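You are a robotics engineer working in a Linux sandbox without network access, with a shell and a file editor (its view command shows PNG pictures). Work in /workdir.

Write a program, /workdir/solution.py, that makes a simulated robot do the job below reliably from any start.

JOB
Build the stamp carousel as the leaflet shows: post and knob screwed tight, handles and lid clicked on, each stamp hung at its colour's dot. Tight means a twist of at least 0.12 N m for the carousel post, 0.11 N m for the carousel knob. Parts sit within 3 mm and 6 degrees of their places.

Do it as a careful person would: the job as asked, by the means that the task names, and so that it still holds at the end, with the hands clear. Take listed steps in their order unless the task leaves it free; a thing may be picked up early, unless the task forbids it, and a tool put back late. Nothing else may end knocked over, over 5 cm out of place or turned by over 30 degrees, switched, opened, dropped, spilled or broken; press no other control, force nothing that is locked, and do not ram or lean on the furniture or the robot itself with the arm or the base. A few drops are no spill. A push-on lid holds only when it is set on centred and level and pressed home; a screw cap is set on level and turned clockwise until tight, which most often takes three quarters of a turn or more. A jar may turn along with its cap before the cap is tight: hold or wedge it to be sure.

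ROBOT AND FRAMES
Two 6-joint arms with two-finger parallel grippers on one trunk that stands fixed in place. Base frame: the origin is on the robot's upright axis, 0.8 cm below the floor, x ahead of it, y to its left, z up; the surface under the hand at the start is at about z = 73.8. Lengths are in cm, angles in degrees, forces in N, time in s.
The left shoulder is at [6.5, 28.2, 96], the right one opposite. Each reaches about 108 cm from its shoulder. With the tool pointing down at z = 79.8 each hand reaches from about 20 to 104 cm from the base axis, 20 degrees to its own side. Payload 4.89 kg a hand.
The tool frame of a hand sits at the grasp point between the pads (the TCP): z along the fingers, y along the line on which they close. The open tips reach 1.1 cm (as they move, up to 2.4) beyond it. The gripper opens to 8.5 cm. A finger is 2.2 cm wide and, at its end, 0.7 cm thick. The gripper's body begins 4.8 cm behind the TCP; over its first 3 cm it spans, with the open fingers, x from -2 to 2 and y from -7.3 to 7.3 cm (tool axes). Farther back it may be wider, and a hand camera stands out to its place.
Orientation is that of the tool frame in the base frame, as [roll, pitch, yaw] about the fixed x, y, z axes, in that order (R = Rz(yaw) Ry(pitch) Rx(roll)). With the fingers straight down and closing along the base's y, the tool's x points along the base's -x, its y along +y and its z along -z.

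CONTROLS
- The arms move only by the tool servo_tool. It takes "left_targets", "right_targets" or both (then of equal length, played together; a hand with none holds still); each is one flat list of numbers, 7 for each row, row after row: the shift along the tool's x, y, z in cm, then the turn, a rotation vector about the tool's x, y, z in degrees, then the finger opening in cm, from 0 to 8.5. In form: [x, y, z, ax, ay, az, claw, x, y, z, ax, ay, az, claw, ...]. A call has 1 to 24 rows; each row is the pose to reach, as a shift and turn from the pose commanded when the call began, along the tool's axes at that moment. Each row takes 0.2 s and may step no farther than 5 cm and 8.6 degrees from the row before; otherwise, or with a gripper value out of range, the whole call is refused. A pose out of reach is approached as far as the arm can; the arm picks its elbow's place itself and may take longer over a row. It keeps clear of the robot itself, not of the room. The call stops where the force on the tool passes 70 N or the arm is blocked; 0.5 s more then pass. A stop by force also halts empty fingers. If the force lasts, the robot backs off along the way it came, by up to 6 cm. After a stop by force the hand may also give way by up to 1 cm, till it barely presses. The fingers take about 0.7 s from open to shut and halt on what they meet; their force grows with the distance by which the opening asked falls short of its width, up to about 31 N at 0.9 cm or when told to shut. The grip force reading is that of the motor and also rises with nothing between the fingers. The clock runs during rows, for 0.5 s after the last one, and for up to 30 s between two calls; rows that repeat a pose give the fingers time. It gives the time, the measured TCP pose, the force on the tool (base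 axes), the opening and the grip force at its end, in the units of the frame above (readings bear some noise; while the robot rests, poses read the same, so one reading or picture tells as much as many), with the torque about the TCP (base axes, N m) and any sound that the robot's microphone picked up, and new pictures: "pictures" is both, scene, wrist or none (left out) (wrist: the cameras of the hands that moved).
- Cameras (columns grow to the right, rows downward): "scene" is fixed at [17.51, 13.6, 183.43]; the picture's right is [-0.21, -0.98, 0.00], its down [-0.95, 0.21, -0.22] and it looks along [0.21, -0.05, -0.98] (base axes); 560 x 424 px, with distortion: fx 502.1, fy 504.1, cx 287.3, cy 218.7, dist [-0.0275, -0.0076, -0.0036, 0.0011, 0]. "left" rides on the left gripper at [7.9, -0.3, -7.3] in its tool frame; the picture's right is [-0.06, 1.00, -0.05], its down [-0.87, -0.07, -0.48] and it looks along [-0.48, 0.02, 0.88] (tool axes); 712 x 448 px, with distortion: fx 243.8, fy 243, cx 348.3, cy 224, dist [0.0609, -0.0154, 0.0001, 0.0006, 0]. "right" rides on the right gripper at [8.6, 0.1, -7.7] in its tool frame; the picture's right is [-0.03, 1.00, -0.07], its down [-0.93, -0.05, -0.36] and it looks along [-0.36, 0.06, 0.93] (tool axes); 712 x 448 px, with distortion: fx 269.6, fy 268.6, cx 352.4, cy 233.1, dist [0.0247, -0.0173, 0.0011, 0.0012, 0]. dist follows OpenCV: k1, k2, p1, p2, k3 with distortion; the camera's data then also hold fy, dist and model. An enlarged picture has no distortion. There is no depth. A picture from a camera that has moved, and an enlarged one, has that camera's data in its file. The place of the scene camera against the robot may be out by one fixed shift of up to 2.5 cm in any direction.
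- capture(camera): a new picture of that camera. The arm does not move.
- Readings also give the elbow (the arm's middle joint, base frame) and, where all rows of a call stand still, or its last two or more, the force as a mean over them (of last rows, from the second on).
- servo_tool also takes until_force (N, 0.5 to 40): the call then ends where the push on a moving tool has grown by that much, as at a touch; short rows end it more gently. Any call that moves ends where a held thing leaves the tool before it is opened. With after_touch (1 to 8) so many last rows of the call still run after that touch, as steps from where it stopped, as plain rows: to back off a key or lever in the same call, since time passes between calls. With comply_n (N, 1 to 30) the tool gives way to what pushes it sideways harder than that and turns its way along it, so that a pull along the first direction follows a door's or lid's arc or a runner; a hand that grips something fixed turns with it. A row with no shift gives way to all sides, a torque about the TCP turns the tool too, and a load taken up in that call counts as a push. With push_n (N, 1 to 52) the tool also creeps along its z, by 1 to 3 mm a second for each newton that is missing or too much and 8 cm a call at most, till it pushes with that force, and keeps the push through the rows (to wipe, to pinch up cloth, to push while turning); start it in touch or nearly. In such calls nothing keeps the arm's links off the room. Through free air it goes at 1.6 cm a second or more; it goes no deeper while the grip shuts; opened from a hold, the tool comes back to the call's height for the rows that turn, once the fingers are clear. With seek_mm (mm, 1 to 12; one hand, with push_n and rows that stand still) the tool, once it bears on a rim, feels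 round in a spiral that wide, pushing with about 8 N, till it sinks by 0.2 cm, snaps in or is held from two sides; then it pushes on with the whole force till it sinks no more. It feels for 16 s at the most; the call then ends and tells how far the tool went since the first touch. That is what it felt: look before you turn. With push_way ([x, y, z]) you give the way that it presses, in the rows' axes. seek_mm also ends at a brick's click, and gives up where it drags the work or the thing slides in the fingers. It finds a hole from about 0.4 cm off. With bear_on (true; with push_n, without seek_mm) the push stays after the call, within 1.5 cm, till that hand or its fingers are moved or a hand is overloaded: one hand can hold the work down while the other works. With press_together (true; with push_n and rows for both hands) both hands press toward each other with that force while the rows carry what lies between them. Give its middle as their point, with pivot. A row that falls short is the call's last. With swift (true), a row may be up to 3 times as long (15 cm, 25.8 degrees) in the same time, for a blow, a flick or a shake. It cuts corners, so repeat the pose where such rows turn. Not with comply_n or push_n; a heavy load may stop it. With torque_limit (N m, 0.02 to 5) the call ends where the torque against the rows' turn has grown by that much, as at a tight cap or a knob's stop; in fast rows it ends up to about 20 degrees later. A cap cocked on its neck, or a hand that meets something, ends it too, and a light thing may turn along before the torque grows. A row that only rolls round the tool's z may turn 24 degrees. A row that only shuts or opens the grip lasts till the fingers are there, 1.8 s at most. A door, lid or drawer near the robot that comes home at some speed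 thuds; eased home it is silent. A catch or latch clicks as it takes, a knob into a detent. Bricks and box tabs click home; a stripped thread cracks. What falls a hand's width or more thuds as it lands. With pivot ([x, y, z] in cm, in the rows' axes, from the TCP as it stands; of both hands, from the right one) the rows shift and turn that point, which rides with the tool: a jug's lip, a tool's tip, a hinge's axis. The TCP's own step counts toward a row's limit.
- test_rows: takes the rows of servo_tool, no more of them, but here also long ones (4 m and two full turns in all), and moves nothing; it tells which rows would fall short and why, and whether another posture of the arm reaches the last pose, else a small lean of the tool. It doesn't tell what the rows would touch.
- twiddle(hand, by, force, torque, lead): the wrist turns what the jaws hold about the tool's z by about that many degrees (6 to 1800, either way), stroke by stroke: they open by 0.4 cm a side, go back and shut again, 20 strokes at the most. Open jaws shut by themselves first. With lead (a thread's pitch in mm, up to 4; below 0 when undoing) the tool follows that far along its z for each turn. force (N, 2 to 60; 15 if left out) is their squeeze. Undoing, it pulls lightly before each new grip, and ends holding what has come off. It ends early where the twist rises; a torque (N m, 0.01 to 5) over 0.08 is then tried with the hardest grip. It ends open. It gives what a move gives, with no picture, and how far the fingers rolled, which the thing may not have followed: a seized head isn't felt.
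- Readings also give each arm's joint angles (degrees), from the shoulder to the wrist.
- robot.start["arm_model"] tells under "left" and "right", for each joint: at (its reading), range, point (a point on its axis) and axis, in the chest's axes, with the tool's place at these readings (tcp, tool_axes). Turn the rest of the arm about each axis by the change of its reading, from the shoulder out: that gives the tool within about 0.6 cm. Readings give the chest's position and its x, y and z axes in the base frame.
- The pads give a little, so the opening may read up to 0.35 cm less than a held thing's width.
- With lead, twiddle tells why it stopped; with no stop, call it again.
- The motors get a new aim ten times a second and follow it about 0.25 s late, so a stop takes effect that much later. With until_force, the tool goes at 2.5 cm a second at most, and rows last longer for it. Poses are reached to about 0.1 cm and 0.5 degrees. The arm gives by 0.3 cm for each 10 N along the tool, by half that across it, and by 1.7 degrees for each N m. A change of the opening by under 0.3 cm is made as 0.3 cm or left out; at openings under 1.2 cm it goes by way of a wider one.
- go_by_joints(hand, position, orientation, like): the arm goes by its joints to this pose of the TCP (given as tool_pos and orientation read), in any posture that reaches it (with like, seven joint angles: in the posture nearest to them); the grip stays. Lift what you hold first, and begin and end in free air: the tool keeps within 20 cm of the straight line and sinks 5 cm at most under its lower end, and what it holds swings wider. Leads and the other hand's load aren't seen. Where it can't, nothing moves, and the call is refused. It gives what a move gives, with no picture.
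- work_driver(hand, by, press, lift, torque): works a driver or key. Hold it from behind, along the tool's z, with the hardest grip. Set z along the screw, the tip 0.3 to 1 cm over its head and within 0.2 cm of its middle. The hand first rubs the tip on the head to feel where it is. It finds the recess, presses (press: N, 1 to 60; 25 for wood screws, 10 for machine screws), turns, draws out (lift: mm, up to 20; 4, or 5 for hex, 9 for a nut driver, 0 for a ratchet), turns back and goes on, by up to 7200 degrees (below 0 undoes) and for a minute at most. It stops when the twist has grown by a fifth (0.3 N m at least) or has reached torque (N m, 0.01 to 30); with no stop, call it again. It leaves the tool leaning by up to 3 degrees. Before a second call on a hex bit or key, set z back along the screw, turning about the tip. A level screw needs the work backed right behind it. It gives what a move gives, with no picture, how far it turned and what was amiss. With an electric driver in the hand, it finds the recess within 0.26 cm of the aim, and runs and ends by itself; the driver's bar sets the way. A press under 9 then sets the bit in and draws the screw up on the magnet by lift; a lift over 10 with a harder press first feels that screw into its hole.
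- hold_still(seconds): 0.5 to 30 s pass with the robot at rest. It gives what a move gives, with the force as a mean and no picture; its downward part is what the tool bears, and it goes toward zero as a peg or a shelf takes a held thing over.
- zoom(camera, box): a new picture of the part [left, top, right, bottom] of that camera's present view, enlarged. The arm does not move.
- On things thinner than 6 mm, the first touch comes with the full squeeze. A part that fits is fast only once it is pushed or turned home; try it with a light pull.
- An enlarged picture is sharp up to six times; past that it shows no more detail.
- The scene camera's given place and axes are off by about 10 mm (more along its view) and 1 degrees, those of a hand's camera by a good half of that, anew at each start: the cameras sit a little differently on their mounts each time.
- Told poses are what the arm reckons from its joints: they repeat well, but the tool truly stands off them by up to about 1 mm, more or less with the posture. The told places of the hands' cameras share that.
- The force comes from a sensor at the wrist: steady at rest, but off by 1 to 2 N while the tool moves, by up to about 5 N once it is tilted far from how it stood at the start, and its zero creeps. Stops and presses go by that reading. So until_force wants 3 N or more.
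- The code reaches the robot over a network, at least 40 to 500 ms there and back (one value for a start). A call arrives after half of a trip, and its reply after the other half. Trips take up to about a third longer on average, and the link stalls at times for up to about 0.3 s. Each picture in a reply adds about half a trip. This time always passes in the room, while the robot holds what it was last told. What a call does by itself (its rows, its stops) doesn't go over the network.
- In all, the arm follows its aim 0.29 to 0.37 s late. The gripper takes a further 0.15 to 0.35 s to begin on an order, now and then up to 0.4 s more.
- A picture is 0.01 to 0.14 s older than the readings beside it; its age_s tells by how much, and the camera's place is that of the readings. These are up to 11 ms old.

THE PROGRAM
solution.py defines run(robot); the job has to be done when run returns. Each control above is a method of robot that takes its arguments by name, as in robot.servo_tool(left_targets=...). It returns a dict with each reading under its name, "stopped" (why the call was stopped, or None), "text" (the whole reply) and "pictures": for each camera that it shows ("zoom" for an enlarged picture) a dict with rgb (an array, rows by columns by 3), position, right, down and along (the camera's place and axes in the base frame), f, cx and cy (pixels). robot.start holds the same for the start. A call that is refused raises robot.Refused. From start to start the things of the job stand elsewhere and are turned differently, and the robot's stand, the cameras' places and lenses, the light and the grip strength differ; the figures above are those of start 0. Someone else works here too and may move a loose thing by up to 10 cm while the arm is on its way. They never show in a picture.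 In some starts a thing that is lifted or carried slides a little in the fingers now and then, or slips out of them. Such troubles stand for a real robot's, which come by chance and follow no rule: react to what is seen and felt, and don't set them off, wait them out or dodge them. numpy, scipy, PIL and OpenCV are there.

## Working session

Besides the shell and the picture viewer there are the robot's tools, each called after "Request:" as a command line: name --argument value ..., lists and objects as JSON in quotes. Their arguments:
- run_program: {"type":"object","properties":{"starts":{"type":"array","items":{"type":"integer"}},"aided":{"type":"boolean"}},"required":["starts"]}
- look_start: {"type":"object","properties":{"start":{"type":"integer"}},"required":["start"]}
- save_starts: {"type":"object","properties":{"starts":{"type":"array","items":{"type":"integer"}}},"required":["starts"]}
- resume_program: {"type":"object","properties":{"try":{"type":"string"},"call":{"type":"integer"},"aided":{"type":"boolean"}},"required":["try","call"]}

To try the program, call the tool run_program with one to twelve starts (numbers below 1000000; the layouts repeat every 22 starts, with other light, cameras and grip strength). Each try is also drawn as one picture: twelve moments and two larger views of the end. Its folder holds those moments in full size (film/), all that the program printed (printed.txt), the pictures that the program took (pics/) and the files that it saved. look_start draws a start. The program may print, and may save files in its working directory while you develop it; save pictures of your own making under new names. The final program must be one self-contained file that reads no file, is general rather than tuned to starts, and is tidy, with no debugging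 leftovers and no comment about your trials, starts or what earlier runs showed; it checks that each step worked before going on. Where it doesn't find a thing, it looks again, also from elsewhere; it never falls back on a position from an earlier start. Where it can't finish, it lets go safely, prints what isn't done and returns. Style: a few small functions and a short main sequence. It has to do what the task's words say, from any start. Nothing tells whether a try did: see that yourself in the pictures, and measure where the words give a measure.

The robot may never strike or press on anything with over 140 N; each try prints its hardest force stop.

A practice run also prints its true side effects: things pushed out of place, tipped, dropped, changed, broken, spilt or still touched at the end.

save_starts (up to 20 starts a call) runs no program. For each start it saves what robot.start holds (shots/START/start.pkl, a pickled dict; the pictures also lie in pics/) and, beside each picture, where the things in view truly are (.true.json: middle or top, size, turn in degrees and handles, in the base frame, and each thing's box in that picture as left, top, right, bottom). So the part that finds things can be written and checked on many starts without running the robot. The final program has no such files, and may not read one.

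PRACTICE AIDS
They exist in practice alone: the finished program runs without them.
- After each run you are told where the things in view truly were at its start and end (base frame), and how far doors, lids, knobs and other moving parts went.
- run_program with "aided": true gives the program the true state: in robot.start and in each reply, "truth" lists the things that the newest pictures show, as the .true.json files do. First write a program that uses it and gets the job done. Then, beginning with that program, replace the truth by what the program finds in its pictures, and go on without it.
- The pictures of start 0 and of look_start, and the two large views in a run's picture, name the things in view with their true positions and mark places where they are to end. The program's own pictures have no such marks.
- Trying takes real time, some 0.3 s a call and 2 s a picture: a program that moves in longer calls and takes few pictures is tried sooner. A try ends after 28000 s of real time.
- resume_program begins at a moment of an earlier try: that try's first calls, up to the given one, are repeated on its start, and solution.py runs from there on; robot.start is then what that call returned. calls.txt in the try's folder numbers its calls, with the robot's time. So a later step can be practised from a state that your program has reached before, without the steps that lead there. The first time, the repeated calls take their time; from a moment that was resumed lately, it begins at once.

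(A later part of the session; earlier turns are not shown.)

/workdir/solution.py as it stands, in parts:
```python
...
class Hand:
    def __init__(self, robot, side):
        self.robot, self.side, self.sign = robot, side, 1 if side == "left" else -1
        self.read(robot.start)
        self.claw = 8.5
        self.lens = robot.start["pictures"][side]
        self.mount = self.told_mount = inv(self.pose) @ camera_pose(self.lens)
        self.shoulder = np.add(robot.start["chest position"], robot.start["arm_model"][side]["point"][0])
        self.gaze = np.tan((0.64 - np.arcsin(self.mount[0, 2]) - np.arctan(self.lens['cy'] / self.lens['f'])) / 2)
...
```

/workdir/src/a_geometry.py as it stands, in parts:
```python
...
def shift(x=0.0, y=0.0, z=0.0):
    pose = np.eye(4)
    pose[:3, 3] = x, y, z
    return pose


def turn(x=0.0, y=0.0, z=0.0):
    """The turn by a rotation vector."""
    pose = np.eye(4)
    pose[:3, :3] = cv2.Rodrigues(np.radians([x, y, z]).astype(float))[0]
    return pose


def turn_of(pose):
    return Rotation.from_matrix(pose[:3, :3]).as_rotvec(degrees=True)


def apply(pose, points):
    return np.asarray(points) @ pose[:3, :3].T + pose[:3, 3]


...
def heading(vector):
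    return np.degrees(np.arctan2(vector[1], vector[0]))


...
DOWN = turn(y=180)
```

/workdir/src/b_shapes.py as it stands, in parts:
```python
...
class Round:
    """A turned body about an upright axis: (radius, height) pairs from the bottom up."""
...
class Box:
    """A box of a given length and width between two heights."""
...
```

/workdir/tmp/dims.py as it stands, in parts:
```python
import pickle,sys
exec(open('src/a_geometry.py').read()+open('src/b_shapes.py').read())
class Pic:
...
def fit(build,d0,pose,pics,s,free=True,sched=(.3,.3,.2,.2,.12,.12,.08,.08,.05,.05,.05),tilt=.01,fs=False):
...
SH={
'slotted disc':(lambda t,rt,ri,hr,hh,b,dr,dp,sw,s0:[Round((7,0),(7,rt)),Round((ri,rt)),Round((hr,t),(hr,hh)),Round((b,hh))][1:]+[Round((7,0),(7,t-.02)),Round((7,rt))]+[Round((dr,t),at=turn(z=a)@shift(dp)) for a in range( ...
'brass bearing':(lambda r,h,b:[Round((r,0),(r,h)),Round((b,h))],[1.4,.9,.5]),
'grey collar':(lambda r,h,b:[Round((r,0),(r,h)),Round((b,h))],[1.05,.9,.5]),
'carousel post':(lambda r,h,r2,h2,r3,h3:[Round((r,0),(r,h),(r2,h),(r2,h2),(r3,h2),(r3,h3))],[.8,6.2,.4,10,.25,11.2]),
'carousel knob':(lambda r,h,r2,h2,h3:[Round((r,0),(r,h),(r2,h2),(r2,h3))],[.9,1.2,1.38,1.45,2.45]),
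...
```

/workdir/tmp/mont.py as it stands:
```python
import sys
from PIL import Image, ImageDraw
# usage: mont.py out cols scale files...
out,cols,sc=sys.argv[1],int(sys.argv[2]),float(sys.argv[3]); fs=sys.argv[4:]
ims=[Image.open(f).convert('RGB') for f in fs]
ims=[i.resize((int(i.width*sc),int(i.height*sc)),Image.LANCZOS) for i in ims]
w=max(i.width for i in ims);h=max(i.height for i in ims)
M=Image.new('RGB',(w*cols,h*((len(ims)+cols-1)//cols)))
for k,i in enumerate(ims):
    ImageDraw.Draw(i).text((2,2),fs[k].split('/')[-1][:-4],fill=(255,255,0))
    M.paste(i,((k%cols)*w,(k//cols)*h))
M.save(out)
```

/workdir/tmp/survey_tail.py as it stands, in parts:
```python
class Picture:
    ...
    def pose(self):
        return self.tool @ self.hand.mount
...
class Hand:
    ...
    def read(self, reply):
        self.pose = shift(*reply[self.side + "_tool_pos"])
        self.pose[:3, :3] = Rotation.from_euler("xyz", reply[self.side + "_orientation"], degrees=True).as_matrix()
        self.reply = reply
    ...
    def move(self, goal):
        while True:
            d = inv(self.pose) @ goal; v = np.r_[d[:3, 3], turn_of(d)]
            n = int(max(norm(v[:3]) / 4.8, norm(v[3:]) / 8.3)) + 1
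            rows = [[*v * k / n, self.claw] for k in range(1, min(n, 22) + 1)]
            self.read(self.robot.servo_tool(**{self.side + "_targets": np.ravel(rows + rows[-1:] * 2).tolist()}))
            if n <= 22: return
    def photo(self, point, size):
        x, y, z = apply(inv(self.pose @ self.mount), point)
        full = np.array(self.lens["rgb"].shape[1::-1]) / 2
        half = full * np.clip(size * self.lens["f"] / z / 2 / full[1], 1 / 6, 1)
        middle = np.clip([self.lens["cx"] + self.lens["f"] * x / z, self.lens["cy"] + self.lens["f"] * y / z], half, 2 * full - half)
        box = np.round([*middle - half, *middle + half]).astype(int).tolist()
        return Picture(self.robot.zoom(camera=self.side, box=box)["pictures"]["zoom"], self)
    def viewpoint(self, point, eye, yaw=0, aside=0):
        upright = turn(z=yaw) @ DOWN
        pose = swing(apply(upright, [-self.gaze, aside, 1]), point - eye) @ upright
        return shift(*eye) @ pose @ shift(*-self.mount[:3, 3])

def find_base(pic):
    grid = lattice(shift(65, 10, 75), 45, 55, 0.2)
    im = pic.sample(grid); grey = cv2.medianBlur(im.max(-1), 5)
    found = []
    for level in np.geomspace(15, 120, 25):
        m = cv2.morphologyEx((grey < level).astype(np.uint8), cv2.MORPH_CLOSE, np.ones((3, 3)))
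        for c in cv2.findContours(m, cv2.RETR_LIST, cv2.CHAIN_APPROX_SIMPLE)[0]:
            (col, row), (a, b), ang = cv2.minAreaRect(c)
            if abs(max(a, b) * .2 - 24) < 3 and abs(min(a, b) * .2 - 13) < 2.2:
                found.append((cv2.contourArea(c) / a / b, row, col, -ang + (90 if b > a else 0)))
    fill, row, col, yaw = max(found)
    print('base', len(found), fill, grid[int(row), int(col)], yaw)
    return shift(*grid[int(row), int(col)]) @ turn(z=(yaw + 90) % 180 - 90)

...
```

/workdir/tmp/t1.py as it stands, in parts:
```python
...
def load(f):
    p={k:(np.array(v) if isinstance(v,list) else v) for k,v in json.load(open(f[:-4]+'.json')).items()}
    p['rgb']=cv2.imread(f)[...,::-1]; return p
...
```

```bash
cd /workdir && cat > tmp/v.py <<'E'
import pickle,cv2,numpy as np
D=pickle.load(open('runs/009_start5/survey.pkl','rb'))
I=[D['leaf'][0]['rgb'],D['survey'][0]['rgb'],D['survey'][4]['rgb'],D['survey'][5]['rgb']]
cv2.imwrite('tmp/a.png',np.clip(np.vstack([np.hstack(I[:2]),np.hstack(I[2:])])[...,::-1]*1.3,0,255))
print(D['logo'],[ (t['name'],t['centre'],t['yaw'],t['tilt'],t['foot_top_z']) for t in D['truth']])
E
python3 tmp/v.py
```

```text
[array([[ 9.99314831e-01, -3.70117474e-02,  0.00000000e+00,
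         5.65092097e+01],
       [ 3.70117474e-02,  9.99314831e-01,  0.00000000e+00,
         1.78868684e+01],
       [ 0.00000000e+00,  0.00000000e+00,  1.00000000e+00,
         7.53930968e+01],
       [ 0.00000000e+00,  0.00000000e+00,  0.00000000e+00,
         1.00000000e+00]]), array([[ 9.99314831e-01, -3.70117474e-02,  0.00000000e+00,
         5.64506418e+01],
       [ 3.70117474e-02,  9.99314831e-01,  0.00000000e+00,
         1.78688045e+01],
       [ 0.00000000e+00,  0.00000000e+00,  1.00000000e+00,
         7.53482248e+01],
       [ 0.00000000e+00,  0.00000000e+00,  0.00000000e+00,
         1.00000000e+00]])] [('brass bearing', [47.2, 29.3, 74.5], 74.0, 0, [74.0, 75.0]), ('slotted disc', [59.4, 47.9, 75.0], -134.0, 0, [74.0, 75.9]), ('grey collar', [51.7, 11.8, 74.5], -33.0, 0, [74.0, 74.9]), ('red stamp block', [49.7, -6.7, 75.2], -9.0, 0, [74.0, 76.4]), ('orange stamp block', [42.5, -1.7, 75.2], -133.0, 0, [74.0, 76.4]), ('yellow stamp block', [53.8, -31.2, 74.7], 89.0, 0, [73.5, 75.8]), ('green stamp block', [53.5, -15.8, 75.2], -119.0, 0, [74.0, 76.4]), ('blue stamp block', [43.1, -10.0, 75.2], 84.0, 0, [74.0, 76.4]), ('purple stamp block', [41.4, -26.9, 75.2], -177.0, 0, [74.0, 76.4]), ('small ink pad', [58.3, 36.1, 74.9], -97.0, 0, [74.0, 75.8]), ('carousel post', [65.8, 29.3, 79.6], 40.0, 0, [74.0, 85.3]), ('carousel knob', [47.5, 8.4, 75.4], -133.0, 0, [74.0, 76.8]), ('stamp handle', [73.2, -6.1, 74.9], -3.0, 75, [73.2, 76.7]), ('stamp handle', [67.3, -14.9, 75.1], 1.0, 85, [73.7, 76.4]), ('stamp handle', [79.3, -21.0, 74.5], 34.0, 84, [72.7, 76.3]), ('stamp handle', [64.4, -8.7, 75.1], 29.0, 85, [73.7, 76.4])][ WARN:0@0.068] global loadsave.cpp:1063 imwrite_ Unsupported depth image for selected encoder is fallbacked to CV_8U.
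```

View /workdir/tmp/a.png

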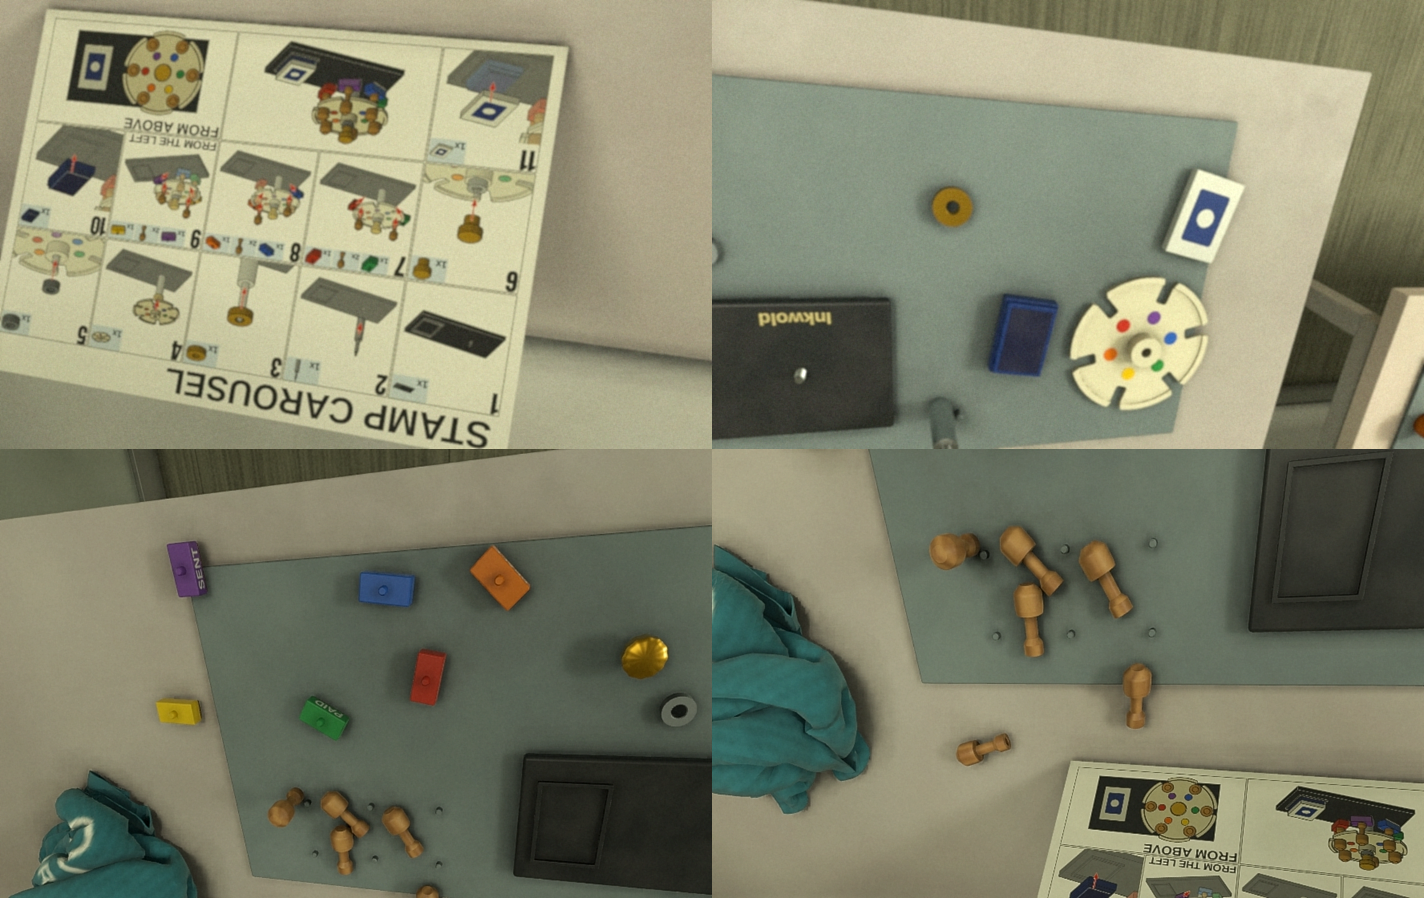

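```bash
cd /workdir && cat tmp/dims2.py && cat > tmp/p5.py <<'E'
import sys; sys.path.insert(0,'tmp')
from dims import *
np.set_printoptions(suppress=True,linewidth=200,precision=3)
D=pickle.load(open('runs/009_start5/survey.pkl','rb'))
def rep(n,r): print(n,r[0][:3,3],turn_of(r[0]),r[1],r[3])
base=lambda:[Box(11.9,23.1,-1.0,0),Round((.41,0),(.41,1.2),(.31,1.33),at=shift(0,4.74)),Box(7.35,5.02,.36,.36,at=shift(0,-7.35)),Box(7.95,5.62,.36,.36,at=shift(0,-7.35))]
pics=[Pic(p) for t,ps in D['close'] if t['name'] in('stud','frame','base') for p in ps]
r=fit(base,[],D['logo'][0]@shift(4.73,-4.77),pics,1.005,free=False,sched=(.6,.6,.3,.3,.2,.1,.1,.05),fs=True); rep('base',r); print('stud',apply(r[0],[0,4.74*r[1],0]),apply(r[0],[0,-7.35*r[1],0]))
r=fit(lambda:[Round((.41,0),(.41,1.2),(.31,1.33))],[],r[0]@shift(0,4.76),pics[:2],1.005,free=False); rep('stud',r)
for t,ps in D['close']:
    nm='block' if 'block' in t['name'] else t['name']
    d={'slotted disc':[.47,.62,6.43,1.49,1.83,.487,.68,3.07,1.16,4.82],'brass bearing':[1.486,.92,.5],'grey collar':[1.118,.89,.49],'carousel post':[1.02,6.35,.46,10,.29,11.1],'carousel knob':[.9,1.2,1.365,1.43,2.46],'small ink pad':[4.8,7.15,1.1,4.42,6.8,1.8,3.72,6.15],'block':[3.86,2,.25,1.68,.32,2.16,.23,2.34]}.get(nm)
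    if d: rep(t['name'],fit(SH[nm][0],d,shift(*t['centre'][:2],t['foot_top_z'][0])@turn(z=t['yaw']),[Pic(p) for p in ps],1.005,free=False))
S=[Pic(p) for p in D['survey']]
def ray(p,uv,z):
    r=p.pose[:3,:3]@[*(np.array(uv)-p.centre)/p.f,1]; return p.pose[:3,3]+r*(z-p.pose[2,3])/r[2]
a=ray(S[0],(1205-712,218),75); b=ray(S[0],(1219-712,178),75)
rep('lid',fit(lambda:[Box(4.98,7.33,0,.95),Box(3.09,4.57,.95,.95),Round((.81,.95))],[],shift(*a[:2],74.03)@turn(z=heading(b-a)-90),S[:4],1.005,free=False))
a=ray(S[5],(946-712,551-448),78.6)
rep('handle',fit(lambda:[Round((.79,0),(.79,.84),(.48,1.31),(.48,3.17),(1.04,3.17),(1.106,3.42),(1.106,4.72),(.555,5.31))],[],shift(*a[:2],74.03),S[4:],1.005,free=False,tilt=5))
E
python3 tmp/p5.py
```

```text
import sys; sys.path.insert(0,'tmp')
from dims import *
SH['carousel post']=(SH['carousel post'][0],[1.04,6.3,.41,10,.25,11.1])
H=(lambda r,h,rn,h2,h3,r3,r4,h4,h5,r6,h6:[Round((r,0),(r,h),(rn,h2),(rn,h3),(r3,h3),(r4,h4),(r4,h5),(r6,h6))],[.82,.9,.48,1.35,3.2,1.03,1.12,3.45,4.8,.5,5.35])
B=(lambda a,b,sy,sh,fy,fa,fb,fw,fh:[Box(a,b,-1.2,-.1),Round((.33,0),(.33,sh-.15),(.27,sh),at=shift(0,sy)),Box(fa,fb,fh,fh,at=shift(0,fy)),Box(fa+2*fw,fb+2*fw,0,fh,at=shift(0,fy))],[12,23,4.8,1.2,-7.3,7.4,5,.3,.35])
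LID=(lambda a,b,h,c,d,r:[Box(a,b,0,h),Box(c,d,h,h),Round((r,h))],[4.9,7.3,1.,3,4.6,.8])
R={};ims={}
for i,s in zip((5,2,9,4,7,10),(1.0095,1.0067,1.0266,1.0046,1.0022,.9978)):
    D=pickle.load(open(f'runs/009_start{i}/survey.pkl','rb')); C={t['name']:ps for t,ps in D['close']}
    def rec(nm,r,p0,pics):
        pose,_,d,q=r; R.setdefault(nm,[]).append(np.r_[d,(inv(pose)@p0)[:3,3]/s,pose[2,3]-D['logo'][0][2,3],q]); ims.setdefault(nm,draw(pics[0]))
    for t,ps in D['close']:
        nm=t['name']; pics=[Pic(p) for p in ps]
        if nm=='carousel post':
            p0=shift(*t['centre'][:2],t['foot_top_z'][0]); rec(nm,fit(*SH[nm],p0,pics,s),p0,pics)
        if nm=='stamp handle' and i in(5,2):
            P=[shift(*t['centre'])@turn(z=a)@turn(y=t['tilt'])@shift(z=-2.67) for a in range(0,360,15)]
            p0=max((fit(*H,p,pics,s,free=False,sched=(.4,.3,.2,.1),tilt=10) for p in P),key=lambda r:r[3])[0]
            rec(nm,fit(*H,p0,pics,s,tilt=10),p0,pics)
    pics=[Pic(p) for p in C['frame']+C['base']+C['stud']]
    p0=max((fit(*B,D['logo'][0]@turn(z=a)@shift(4.6,-4.8),pics[2:4],s,free=False,sched=(1,.7,.5,.3,.2,.1)) for a in (-3,0,3)),key=lambda r:r[3])[0]
    rec('base',fit(*B,p0,pics,s),D['logo'][0],pics); ims.setdefault('b2',draw(pics[2])); ims.setdefault('b3',draw(pics[4]))
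    pics=[Pic(D['survey'][k]) for k in (3,0)]
    g=lattice(D['logo'][0]@shift(-12,30,-.3),12,14,.1); im=cv2.remap(pics[0].rgb,pics[0].project(g).astype(np.float32),None,1).astype(float)
    m=im[...,2]>1.6*im[...,0]+5; lab,n=ndimage.label(ndimage.binary_fill_holes(m)); k=1+np.argmax(ndimage.sum(~m*im[...,0]**2,lab,range(1,n+1)))
    P=g[lab==k]; p0=shift(*P.mean(0))@turn(z=heading(np.linalg.svd(P-P.mean(0),full_matrices=False)[2][1]))@shift(z=-1)
    rec('lid',fit(*LID,p0,pics,s),p0,pics)
np.set_printoptions(suppress=True,linewidth=200,precision=3)
for k,v in R.items(): print(k,np.median(v,0),'\n   mad',np.median(abs(v-np.median(v,0)),0))
I=list(ims.values())
cv2.imwrite('tmp/a.png',np.vstack([np.hstack(I[:3]),np.hstack(I[3:6])]))
base [61.465 13.277 75.268] [0.144 0.027 2.186] 1.0074275349184603 0.23997791
stud [61.283 18.049 75.28 ] [61.748  5.878 75.249]
stud [61.266 18.037 75.455] [0.144 0.026 2.524] 1.004999993339294 0.4160961
brass bearing [47.195 29.31  74.037] [-0.002 -0.001 73.871] 1.0050000018785326 0.7316724
slotted disc [59.427 47.839 74.067] [   0.047   -0.06  -133.834] 1.0050003222044903 0.5237122
grey collar [51.694 11.816 74.041] [ -0.     -0.001 -33.142] 1.0050000022466188 0.8288337
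small ink pad [58.285 36.056 73.963] [ -0.004   0.007 -96.787] 1.0049999069060405 0.42499498
carousel post [65.794 29.273 73.978] [-0.006 -0.015 40.199] 1.0049999955493603 0.3933867
carousel knob [47.543  8.422 74.108] [   0.      -0.001 -133.007] 1.0050000001872332 0.76293963
red stamp block [49.667 -6.699 74.003] [ 0.002 -0.001 -9.573] 1.0049999962954743 0.7347275
orange stamp block [42.528 -1.77  74.049] [  -0.005   -0.006 -134.244] 1.0049999958280116 0.69028616
green stamp block [ 53.505 -15.866  74.019] [   0.001   -0.01  -118.401] 1.004999991050735 0.6634037
lid [46.499 51.202 74.059] [-0.004 -0.004 79.125] 1.0050000269503758 0.23857246
handle [ 61.981 -19.835  74.087] [-0.377 -0.142  0.923] 1.004999985165986 0.35739273
```

```bash
cd /workdir && python3 - <<'E'
s=open('tmp/survey_tail.py').read()
open('tmp/probe_lib.py','w').write(open('src/a_geometry.py').read()+s[:s.index('def find_base')]+'''
def say(h,tag,r=None,full=False):
    r=r or h.reply; h.read(r); s=h.side
    print(tag,'t',r['time'],r[s+'_tool_pos'],r[s+'_orientation'],'F',r[s+'_ft_force'],'M',r[s+'_moment'],'w',r[s+'_grip_width'],r[s+'_finger_force'],'|',r['stopped'],'|',{k:v for k,v in r.items() if not k.startswith(('left','right','chest')) and k not in('text','time','stopped','pictures','truth')})
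    if full: print('   TEXT',[l for l in r['text'].splitlines() if not l.startswith(('left_','right_','chest','time'))])
def rows(h,R,**k):
    h.read(h.robot.servo_tool(**{h.side+'_targets':np.ravel([[*r,*[0]*(6-len(r)),h.claw] for r in R]).tolist()},**k))
def claw(h,w): h.claw=w; rows(h,[[0]]*2)
def at(x,y,z,yaw=0): return shift(x,y,z)@turn(z=yaw)@DOWN
def up(h,z): h.move(shift(z=z-h.pose[2,3])@h.pose)
def pick(h,x,y,z,w,yaw=0,top=97):
    h.claw=w+1.6; h.move(at(x,y,top,yaw)); h.move(at(x,y,z,yaw)); claw(h,0); say(h,'grip'); up(h,top); say(h,'lift')
''')
E
cat > tmp/t.py <<'E'
def run(robot):
    L,R=Hand(robot,'left'),Hand(robot,'right')
    S=np.array([61.275,18.04,75.37])
    up(L,105); up(R,105)
    R.move(R.viewpoint(S+[0,0,5],S+[-8,-34,20],75)); R.photo(S+[0,0,5],14)
    pick(L,65.794,29.273,74.03+7.3,2.05,90)
    L.move(at(*S[:2],97,90)); L.move(at(*S[:2],S[2]+7.3+2.2,90)); say(L,'hover'); R.photo(S+[0,0,3],8); L.photo(S+[0,0,4],10)
    rows(L,[[0,0,.1*k] for k in range(1,23)],until_force=4); say(L,'touch',full=True); R.photo(S+[0,0,3],8)
    rows(L,[[0]]*3,push_n=6,seek_mm=3); say(L,'seek',full=True); R.photo(S+[0,0,3],8)
    for i in range(6):
        r=robot.twiddle(hand='left',by=720,force=20,torque=.16,lead=1.2); say(L,'tw',r,True); R.photo(S+[0,0,3],8)
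        if r['stopped']: break
    L.claw=4; claw(L,4); up(L,97); R.photo(S+[0,0,5],14)
E
cat tmp/probe_lib.py tmp/t.py > solution.py
```

```text
(no output)
```

Request:
run_program --starts '[5]' --aided true

```text
start 5: the program ran to its end; ended at 145 s after 25 calls; force stops 0; side effects: none; picture: runs/010_start5/film.png
truly, at the start (base frame, cm): brass bearing middle [47.2, 29.3, 74.5], turned 74.0 degrees; slotted disc middle [59.4, 47.9, 75.0], turned -134.0 degrees; grey collar middle [51.7, 11.8, 74.5], turned -33.0 degrees; red stamp block middle [49.7, -6.7, 75.2], turned -9.0 degrees; orange stamp block middle [42.5, -1.7, 75.2], turned -133.0 degrees; yellow stamp block middle [53.8, -31.2, 74.7], turned 89.0 degrees; green stamp block middle [53.5, -15.8, 75.2], turned -119.0 degrees; blue stamp block middle [43.1, -10.0, 75.2], turned 84.0 degrees; purple stamp block middle [41.4, -26.9, 75.2], turned -177.0 degrees; small ink pad middle [58.3, 36.1, 74.9], turned -97.0 degrees; carousel post middle [65.8, 29.3, 79.6], turned 40.0 degrees; carousel knob middle [47.5, 8.4, 75.4], turned -133.0 degrees; stamp handle middle [73.2, -6.1, 74.9], turned -3.0 degrees; stamp handle middle [67.3, -14.9, 75.1], turned 1.0 degrees; stamp handle middle [79.3, -21.0, 74.5], turned 34.0 degrees; stamp handle middle [64.4, -8.7, 75.1], turned 29.0 degrees
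truly, at the end (base frame, cm): brass bearing middle [47.2, 29.3, 74.5], turned 74.0 degrees; slotted disc middle [59.4, 47.9, 75.0], turned -134.0 degrees; grey collar middle [51.7, 11.8, 74.5], turned -33.0 degrees; red stamp block middle [49.7, -6.7, 75.2], turned -9.0 degrees; orange stamp block middle [42.5, -1.7, 75.2], turned -133.0 degrees; yellow stamp block middle [53.8, -31.2, 74.7], turned 89.0 degrees; green stamp block middle [53.5, -15.8, 75.2], turned -119.0 degrees; blue stamp block middle [43.1, -10.0, 75.2], turned 84.0 degrees; purple stamp block middle [41.4, -26.9, 75.2], turned -177.0 degrees; small ink pad middle [58.3, 36.1, 74.9], turned -97.0 degrees; carousel post middle [61.2, 18.1, 81.0], turned -16.0 degrees; carousel knob middle [47.5, 8.4, 75.4], turned -133.0 degrees; stamp handle middle [73.2, -6.3, 74.9], turned -38.0 degrees; stamp handle middle [67.3, -15.1, 75.1], turned -64.0 degrees; stamp handle middle [79.3, -21.0, 74.5], turned 34.0 degrees; stamp handle middle [64.6, -9.0, 75.1], turned -44.0 degrees
grip t 14.6 [65.78, 29.26, 81.35] [179.8, 0.0, -90.3] F [0.2, 0.4, 0.7] M [-0.06, 0.01, 0.02] w 2.04 34.6 | None | {}
lift t 16.6 [65.71, 29.28, 96.98] [179.8, 0.0, -90.3] F [0.4, 0.0, -1.0] M [-0.02, 0.07, 0.0] w 2.04 34.3 | None | {}
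hover t 20.4 [61.26, 18.02, 84.82] [180.0, -0.3, -90.3] F [-0.3, 0.2, -0.4] M [-0.04, -0.03, 0.01] w 2.04 35.0 | None | {}
touch t 25.5 [61.25, 18.06, 83.14] [179.9, -0.3, -90.3] F [0.0, 0.1, 0.0] M [-0.01, 0.05, 0.01] w 2.04 35.2 | stopped in row 19 (left hand): the force on the tool changed by as much as was asked; the commanded pose now lies on the row's line, as far along as the tool got | {'stopped in row 19 (left hand)': "the force on the tool changed by as much as was asked; the commanded pose now lies on the row's line, as far along as the tool got"}
   TEXT ["left joints allow a turn about the tool's z of: [270.0, -70.0]", "stopped in row 19 (left hand): the force on the tool changed by as much as was asked; the commanded pose now lies on the row's line, as far along as the tool got"]
seek t 30.6 [61.23, 18.07, 83.14] [-179.8, -0.5, -90.3] F [0.9, -0.7, 0.3] M [-0.04, 0.02, 0.0] w 2.04 34.9 | stopped in row 3 (left hand): it sank and bears again, or is held from two sides; the commanded pose is now the measured one | {'the left tool went since the first touch': [-0.02, 0.01, 0.0], 'stopped in row 3 (left hand)': 'it sank and bears again, or is held from two sides; the commanded pose is now the measured one'}
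   TEXT ["left joints allow a turn about the tool's z of: [270.0, -70.0]", 'the left tool went since the first touch: [-0.02, 0.01, 0.0]', 'stopped in row 3 (left hand): it sank and bears again, or is held from two sides; the commanded pose is now the measured one']
tw t 73.8 [61.25, 18.13, 82.88] [-179.7, 0.5, 90.0] F [-0.1, -0.2, -0.1] M [0.03, -0.01, -0.02] w 3.11 0.0 | None | {'fingers rolled': 720.0, 'strokes': 5}
   TEXT ['fingers rolled: 720.0', 'strokes: 5']
tw t 125.9 [61.27, 18.09, 82.77] [-178.8, 0.3, 90.1] F [-0.1, -0.3, 0.0] M [0.03, -0.03, -0.02] w 3.11 0.0 | None | {'fingers rolled': 720.0, 'strokes': 5}
   TEXT ['fingers rolled: 720.0', 'strokes: 5']
tw t 140.4 [61.26, 18.13, 82.75] [-179.1, 0.4, 101.2] F [-0.2, -0.3, -0.8] M [0.04, -0.03, 0.02] w 3.11 0.0 | the twist at the wrist rose to the torque asked for | {'fingers rolled': 38.0, 'strokes': 2}
   TEXT ['fingers rolled: 38.0', 'strokes: 2', 'stopped: the twist at the wrist rose to the torque asked for']
```

```bash
cd /workdir && python3 tmp/mont.py tmp/a.png 3 0.6 runs/010_start5/pics/*zoom.png; cat runs/010_start5/calls.txt | tail -8 | cut -c1-200
```

```text
18 73.9 s zoom
19 125.9 s twiddle
20 126.1 s zoom
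21 140.4 s twiddle
22 140.6 s zoom
23 142.3 s servo_tool
24 144.2 s servo_tool
25 144.4 s zoom
```

View /workdir/tmp/a.png

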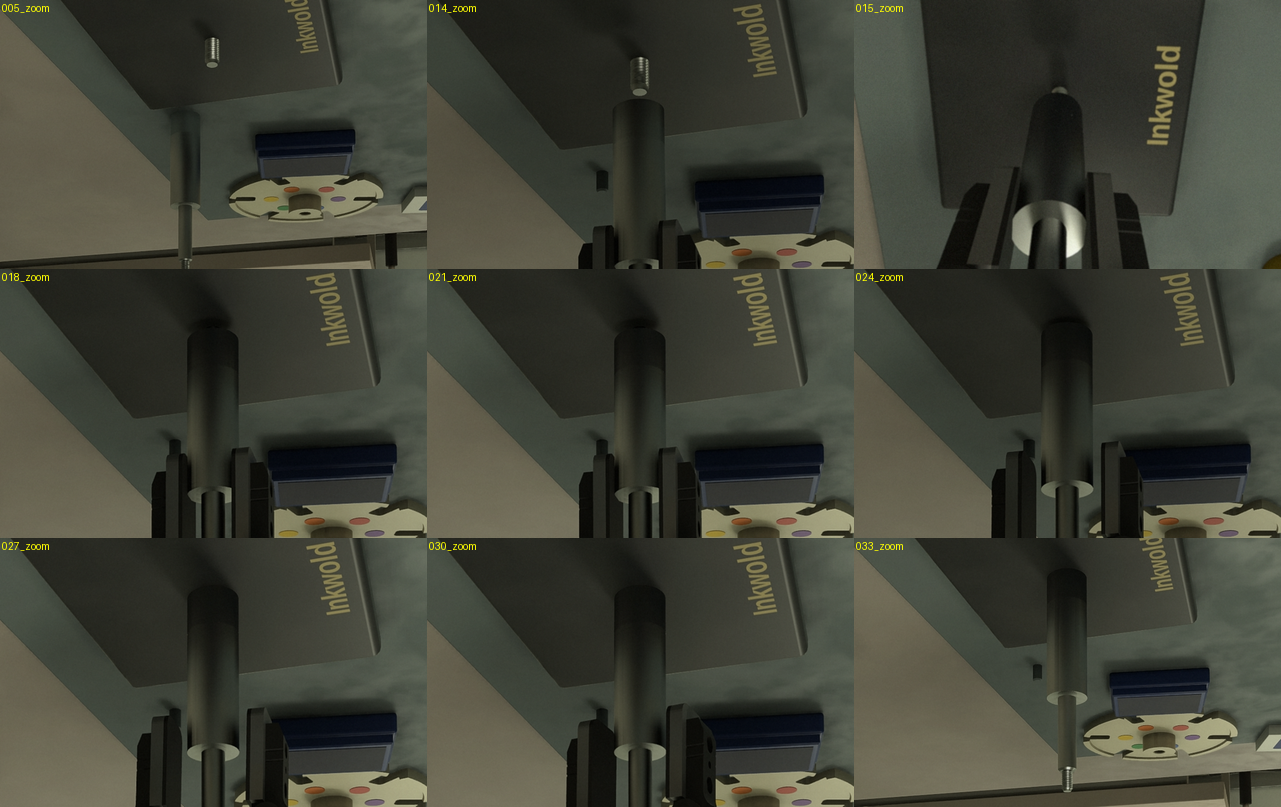

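```bash
cd /workdir && cat > tmp/t.py <<'E'
def run(robot):
    L,R=Hand(robot,'left'),Hand(robot,'right')
    S=np.array([61.275,18.04,75.37])
    L.claw=4; L.move(at(61.26,18.07,97,90)); L.move(at(61.26,18.07,S[2]+7.3,90)); claw(L,0); say(L,'g')
    R.photo(S,14)
    o=[]
    for i in range(24):
        rows(L,[[0,0,0,0,0,1 if i<6 else 6]]*3); o.append((round(L.reply['left_orientation'][2],1),L.reply['left_moment'][2],[k for k in L.reply if 'sound' in k or 'hear' in k]))
    print(o); say(L,'e',full=True)
    R.photo(S,14)
E
sed -i 's/self.lens = robot.start\["pictures"\]\[side\]/self.lens = robot.capture(camera=side)["pictures"][side]/; s/self.shoulder = .*/self.shoulder = np.array([6,42*self.sign,96.]); self.read(robot.hold_still(seconds=.5))/; s/self.read(robot.start)/self.read(robot.hold_still(seconds=.5))/' tmp/probe_lib.py
cat tmp/probe_lib.py tmp/t.py > solution.py
```

```text
(no output)
```

Request:
resume_program --try "010_start5" --call 25

```text
start 5: the program ran to its end; ended at 195 s after 35 calls; force stops 0; side effects: sc post is still touched; picture: runs/011_start5/film.png
truly, at the start (base frame, cm): brass bearing middle [47.2, 29.3, 74.5], turned 74.0 degrees; slotted disc middle [59.4, 47.9, 75.0], turned -134.0 degrees; grey collar middle [51.7, 11.8, 74.5], turned -33.0 degrees; red stamp block middle [49.7, -6.7, 75.2], turned -9.0 degrees; orange stamp block middle [42.5, -1.7, 75.2], turned -133.0 degrees; yellow stamp block middle [53.8, -31.2, 74.7], turned 89.0 degrees; green stamp block middle [53.5, -15.8, 75.2], turned -119.0 degrees; blue stamp block middle [43.1, -10.0, 75.2], turned 84.0 degrees; purple stamp block middle [41.4, -26.9, 75.2], turned -177.0 degrees; small ink pad middle [58.3, 36.1, 74.9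], turned -97.0 degrees; carousel post middle [65.8, 29.3, 79.6], turned 40.0 degrees; carousel knob middle [47.5, 8.4, 75.4], turned -133.0 degrees; stamp handle middle [73.2, -6.1, 74.9], turned -3.0 degrees; stamp handle middle [67.3, -14.9, 75.1], turned 1.0 degrees; stamp handle middle [79.3, -21.0, 74.5], turned 34.0 degrees; stamp handle middle [64.4, -8.7, 75.1], turned 29.0 degrees
truly, at the end (base frame, cm): brass bearing middle [47.2, 29.3, 74.5], turned 74.0 degrees; slotted disc middle [59.4, 47.9, 75.0], turned -134.0 degrees; grey collar middle [51.6, 11.8, 74.5], turned -33.0 degrees; red stamp block middle [49.6, -6.7, 75.2], turned -9.0 degrees; orange stamp block middle [42.5, -1.7, 75.2], turned -133.0 degrees; green stamp block middle [53.5, -15.9, 75.2], turned -119.0 degrees; blue stamp block middle [43.1, -10.0, 75.2], turned 84.0 degrees; purple stamp block middle [41.4, -26.9, 75.2], turned -177.0 degrees; small ink pad middle [58.3, 36.1, 74.9], turned -97.0 degrees; carousel post middle [61.2, 18.1, 81.0], turned -21.0 degrees; carousel knob middle [47.5, 8.4, 75.4], turned -133.0 degrees; stamp handle middle [73.2, -6.3, 74.9], turned -38.0 degrees; stamp handle middle [67.3, -15.1, 75.1], turned -64.0 degrees; stamp handle middle [79.3, -21.0, 74.5], turned 34.0 degrees; stamp handle middle [64.6, -9.0, 75.1], turned -44.0 degrees; stamp handle middle [63.4, -14.7, 75.1], turned -30.0 degrees
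g t 159.1 [61.22, 18.0, 82.71] [179.9, 0.0, -89.9] F [2.1, 0.0, 0.2] M [0.02, -0.13, 0.05] w 2.04 34.7 | None | {}
[(-90.5, 0.11, []), (-91.2, 0.15, []), (-92.4, 0.18, []), (-93.1, 0.18, []), (-94.3, 0.19, []), (-95.4, 0.19, []), (-101.5, 0.25, []), (-107.3, 0.28, []), (-113.5, 0.17, []), (-119.6, 0.15, []), (-125.0, 0.26, []), (-131.4, 0.24, []), (-137.4, 0.16, []), (-143.5, 0.19, []), (-148.9, 0.3, []), (-155.3, 0.23, []), (-161.3, 0.15, []), (-167.4, 0.21, []), (-173.3, 0.29, []), (-179.2, 0.2, []), (174.5, 0.12, []), (168.5, 0.25, []), (162.8, 0.25, []), (156.8, 0.19, [])]
e t 194.4 [61.18, 18.09, 82.69] [179.9, -0.4, 156.8] F [0.1, 2.3, 0.0] M [0.07, -0.05, 0.19] w 2.04 35.1 | None | {}
   TEXT ["left joints allow a turn about the tool's z of: [160.0, -180.0]"]
```

```bash
cd /workdir && cat > tmp/t.py <<'E'
def put(h,R,S,ztcp,yaw,hover,tag):
    h.move(at(*S[:2],97,yaw)); h.move(at(*S[:2],hover,yaw)); say(h,tag+' hover'); R.photo(S+[0,0,10],8); h.photo(S+[0,0,11.5],7)
    n=int((hover-ztcp+.3)/.25)+1
    rows(h,[[0,0,(hover-ztcp+.3)*k/23] for k in range(1,24)],until_force=4); say(h,'touch %.2f'%ztcp)
    if h.pose[2,3]>ztcp+.25:
        rows(h,[[0]]*3,push_n=6,seek_mm=3); say(h,'seek')
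    R.photo(S+[0,0,9],8)
def run(robot):
    L,R=Hand(robot,'left'),Hand(robot,'right')
    S=np.array([61.275,18.04,75.37])
    pick(L,47.195,29.31,74.03+2.53,3,0); put(L,R,S,S[2]+6.38+2.53,0,S[2]+11.6+2.53,'bearing'); claw(L,4.2); up(L,97)
    pick(L,59.427,47.839,74.03+3.07,3,0); put(L,R,S,S[2]+7.30+3.07,133.83-90+2.2,S[2]+11.6+3.07,'disc'); claw(L,4.2); up(L,97)
    pick(L,51.694,11.816,74.03+2.58,2.25,0); put(L,R,S,S[2]+9.14+2.58,0,S[2]+11.6+2.58,'collar'); claw(L,3.5); up(L,97)
    pick(L,47.543,8.422,74.03+3.0,2.75,0); put(L,R,S,S[2]+10.05+3.0,0,S[2]+11.6+3.0,'knob')
    for i in range(6):
        r=robot.twiddle(hand='left',by=720,force=20,torque=.16,lead=1.0); say(L,'tw',r); R.photo(S+[0,0,10],12)
        if r['stopped']: break
    claw(L,0); o=[]
    for i in range(12):
        rows(L,[[0,0,0,0,0,2 if i<6 else 6]]*3); o.append((round(L.reply['left_orientation'][2],1),L.reply['left_moment'][2]))
    print(o); say(L,'e')
    claw(L,4); up(L,97); R.photo(S+[0,0,5],14)
E
cat tmp/probe_lib.py tmp/t.py > solution.py
```

```text
(no output)
```

Request:
resume_program --try "010_start5" --call 25

```text
start 5: the program ran to its end; ended at 291 s after 72 calls; force stops 0; side effects: none; picture: runs/012_start5/film.png
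truly, at the start (base frame, cm): brass bearing middle [47.2, 29.3, 74.5], turned 74.0 degrees; slotted disc middle [59.4, 47.9, 75.0], turned -134.0 degrees; grey collar middle [51.7, 11.8, 74.5], turned -33.0 degrees; red stamp block middle [49.7, -6.7, 75.2], turned -9.0 degrees; orange stamp block middle [42.5, -1.7, 75.2], turned -133.0 degrees; yellow stamp block middle [53.8, -31.2, 74.7], turned 89.0 degrees; green stamp block middle [53.5, -15.8, 75.2], turned -119.0 degrees; blue stamp block middle [43.1, -10.0, 75.2], turned 84.0 degrees; purple stamp block middle [41.4, -26.9, 75.2], turned -177.0 degrees; small ink pad middle [58.3, 36.1, 74.9], turned -97.0 degrees; carousel post middle [65.8, 29.3, 79.6], turned 40.0 degrees; carousel knob middle [47.5, 8.4, 75.4], turned -133.0 degrees; stamp handle middle [73.2, -6.1, 74.9], turned -3.0 degrees; stamp handle middle [67.3, -14.9, 75.1], turned 1.0 degrees; stamp handle middle [79.3, -21.0, 74.5], turned 34.0 degrees; stamp handle middle [64.4, -8.7, 75.1], turned 29.0 degrees
truly, at the end (base frame, cm): brass bearing middle [61.3, 18.1, 82.2], turned 73.0 degrees; slotted disc middle [61.3, 18.1, 83.6], turned -88.0 degrees; grey collar middle [61.3, 18.1, 85.0], turned -35.0 degrees; red stamp block middle [49.7, -6.7, 75.2], turned -9.0 degrees; orange stamp block middle [42.5, -1.7, 75.2], turned -133.0 degrees; green stamp block middle [53.5, -15.9, 75.2], turned -119.0 degrees; blue stamp block middle [43.1, -10.0, 75.2], turned 84.0 degrees; purple stamp block middle [41.4, -26.9, 75.2], turned -177.0 degrees; small ink pad middle [58.3, 36.1, 74.9], turned -97.0 degrees; carousel post middle [61.3, 18.1, 81.0], turned -16.0 degrees; carousel knob middle [59.7, 20.5, 84.4], turned 77.0 degrees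; stamp handle middle [73.2, -6.3, 74.9], turned -38.0 degrees; stamp handle middle [67.3, -15.1, 75.1], turned -64.0 degrees; stamp handle middle [79.3, -21.0, 74.5], turned 34.0 degrees; stamp handle middle [64.6, -9.0, 75.1], turned -44.0 degrees; stamp handle middle [63.4, -14.8, 75.1], turned -30.0 degrees
2, -0.3, -0.2] M [0.05, 0.0, 0.02] w 2.16 34.8 | None | {}
lift t 211.5 [51.59, 11.83, 96.97] [180.0, -0.1, 179.8] F [-0.2, -0.5, -0.5] M [0.08, -0.04, 0.0] w 2.16 34.3 | None | {}
collar hover t 215.0 [61.2, 18.06, 89.55] [-180.0, 0.0, -179.7] F [0.1, -0.1, 0.2] M [0.03, 0.0, 0.02] w 2.16 34.7 | None | {}
touch 87.09 t 221.0 [61.24, 18.05, 87.13] [-180.0, -0.1, -179.7] F [-0.4, -0.3, 0.2] M [0.03, -0.03, 0.01] w 2.16 34.4 | stopped in row 23 (left hand): the force on the tool changed by as much as was asked; the commanded pose now lies on the row's line, as far along as the tool got | {'stopped in row 23 (left hand)': "the force on the tool changed by as much as was asked; the commanded pose now lies on the row's line, as far along as the tool got"}
grip t 230.8 [47.44, 8.4, 77.07] [-179.7, -0.1, -179.7] F [0.1, -0.8, 0.3] M [0.04, -0.02, 0.01] w 2.91 34.5 | None | {}
lift t 233.1 [47.52, 8.31, 96.96] [-179.8, -0.1, -179.7] F [0.1, -0.3, -0.7] M [0.04, 0.02, -0.01] w 2.91 34.9 | None | {}
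knob hover t 236.8 [61.23, 18.03, 90.0] [-179.7, -0.1, -179.7] F [-0.2, -0.6, -0.4] M [0.1, -0.03, 0.0] w 2.91 34.5 | None | {}
touch 88.42 t 239.7 [61.26, 18.0, 89.64] [-179.7, -0.1, -179.7] F [0.3, -0.3, 0.3] M [0.06, 0.06, 0.0] w 2.91 35.0 | stopped in row 8 (left hand): the force on the tool changed by as much as was asked; the commanded pose now lies on the row's line, as far along as the tool got | {'stopped in row 8 (left hand)': "the force on the tool changed by as much as was asked; the commanded pose now lies on the row's line, as far along as the tool got"}
seek t 245.2 [61.08, 17.68, 88.51] [-179.5, -0.8, -179.7] F [-0.6, -1.0, 0.9] M [0.1, -0.01, 0.02] w 2.91 34.4 | stopped in row 3 (left hand): it sank and bears again, or is held from two sides; the commanded pose is now the measured one | {'the left tool went since the first touch': [-0.18, -0.32, -1.11], 'stopped in row 3 (left hand)': 'it sank and bears again, or is held from two sides; the commanded pose is now the measured one'}
tw t 267.6 [61.18, 18.07, 88.25] [-179.3, -0.8, -159.5] F [0.5, -0.6, 0.3] M [0.06, 0.06, 0.02] w 0.53 31.9 | the grip shut on nothing | {'fingers rolled': 160.0, 'strokes': 2}
[(-161.5, 0.05), (-163.6, 0.03), (-165.6, 0.03), (-167.5, 0.04), (-169.5, 0.04), (-171.5, 0.01), (-177.2, 0.01), (176.6, 0.05), (170.8, 0.05), (164.5, 0.02), (158.4, -0.01), (152.8, 0.04)]
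e t 286.7 [61.18, 18.2, 88.24] [-179.1, 0.2, 152.8] F [1.2, 4.2, 0.1] M [0.16, -0.06, 0.04] w 0.53 32.8 | None | {}
```

```bash
cd /workdir && python3 tmp/mont.py tmp/a.png 3 0.6 $(ls runs/012_start5/pics/*zoom.png | tail -14 | head -12); cut -c1-160 runs/012_start5/printed.txt | head -12
```

```text
grip t 157.7 [47.16, 29.37, 76.62] [180.0, -0.1, 179.9] F [-0.1, 0.0, -0.5] M [0.03, -0.04, 0.02] w 2.88 35.0 | None | {}
lift t 159.9 [47.13, 29.38, 96.97] [180.0, -0.1, 179.9] F [-0.4, -0.2, -0.9] M [0.04, -0.04, -0.02] w 2.88 34.5 | None | {}
bearing hover t 163.7 [61.22, 18.15, 89.52] [180.0, -0.1, 179.9] F [-0.1, 0.0, -0.5] M [0.0, -0.01, 0.03] w 2.88 34.7 | None | {}
touch 84.28 t 166.8 [61.23, 18.1, 87.95] [180.0, -0.1, 179.9] F [-0.2, -0.4, -1.3] M [0.01, 0.02, -0.01] w 2.88 35.1 | stopped in row 9 (left hand): the force o
seek t 175.6 [61.18, 18.02, 84.32] [179.6, 0.4, -179.9] F [0.2, 1.0, -0.2] M [0.06, -0.01, 0.0] w 2.88 35.1 | stopped in row 3 (left hand): it sank and bears ag
grip t 186.0 [59.43, 47.85, 77.1] [179.7, -0.1, -179.9] F [0.0, -0.6, 0.3] M [0.02, 0.05, 0.01] w 2.97 34.7 | None | {}
lift t 188.3 [59.41, 47.94, 97.0] [179.7, -0.1, -179.9] F [-0.2, -0.6, -1.0] M [0.08, -0.04, 0.0] w 2.97 34.6 | None | {}
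disc hover t 192.6 [61.29, 18.14, 90.08] [-180.0, 0.2, -134.1] F [0.0, -0.3, -0.8] M [0.05, -0.01, 0.02] w 2.97 34.7 | None | {}
touch 85.74 t 198.8 [61.27, 18.11, 85.77] [179.9, 0.2, -134.1] F [-0.1, 0.0, 0.1] M [-0.02, -0.01, 0.01] w 2.97 34.5 | stopped in row 23 (left hand): the force 
grip t 209.2 [51.61, 11.8, 76.62] [180.0, -0.1, 179.8] F [0.2, -0.3, -0.2] M [0.05, 0.0, 0.02] w 2.16 34.8 | None | {}
lift t 211.5 [51.59, 11.83, 96.97] [180.0, -0.1, 179.8] F [-0.2, -0.5, -0.5] M [0.08, -0.04, 0.0] w 2.16 34.3 | None | {}
collar hover t 215.0 [61.2, 18.06, 89.55] [-180.0, 0.0, -179.7] F [0.1, -0.1, 0.2] M [0.03, 0.0, 0.02] w 2.16 34.7 | None | {}
```

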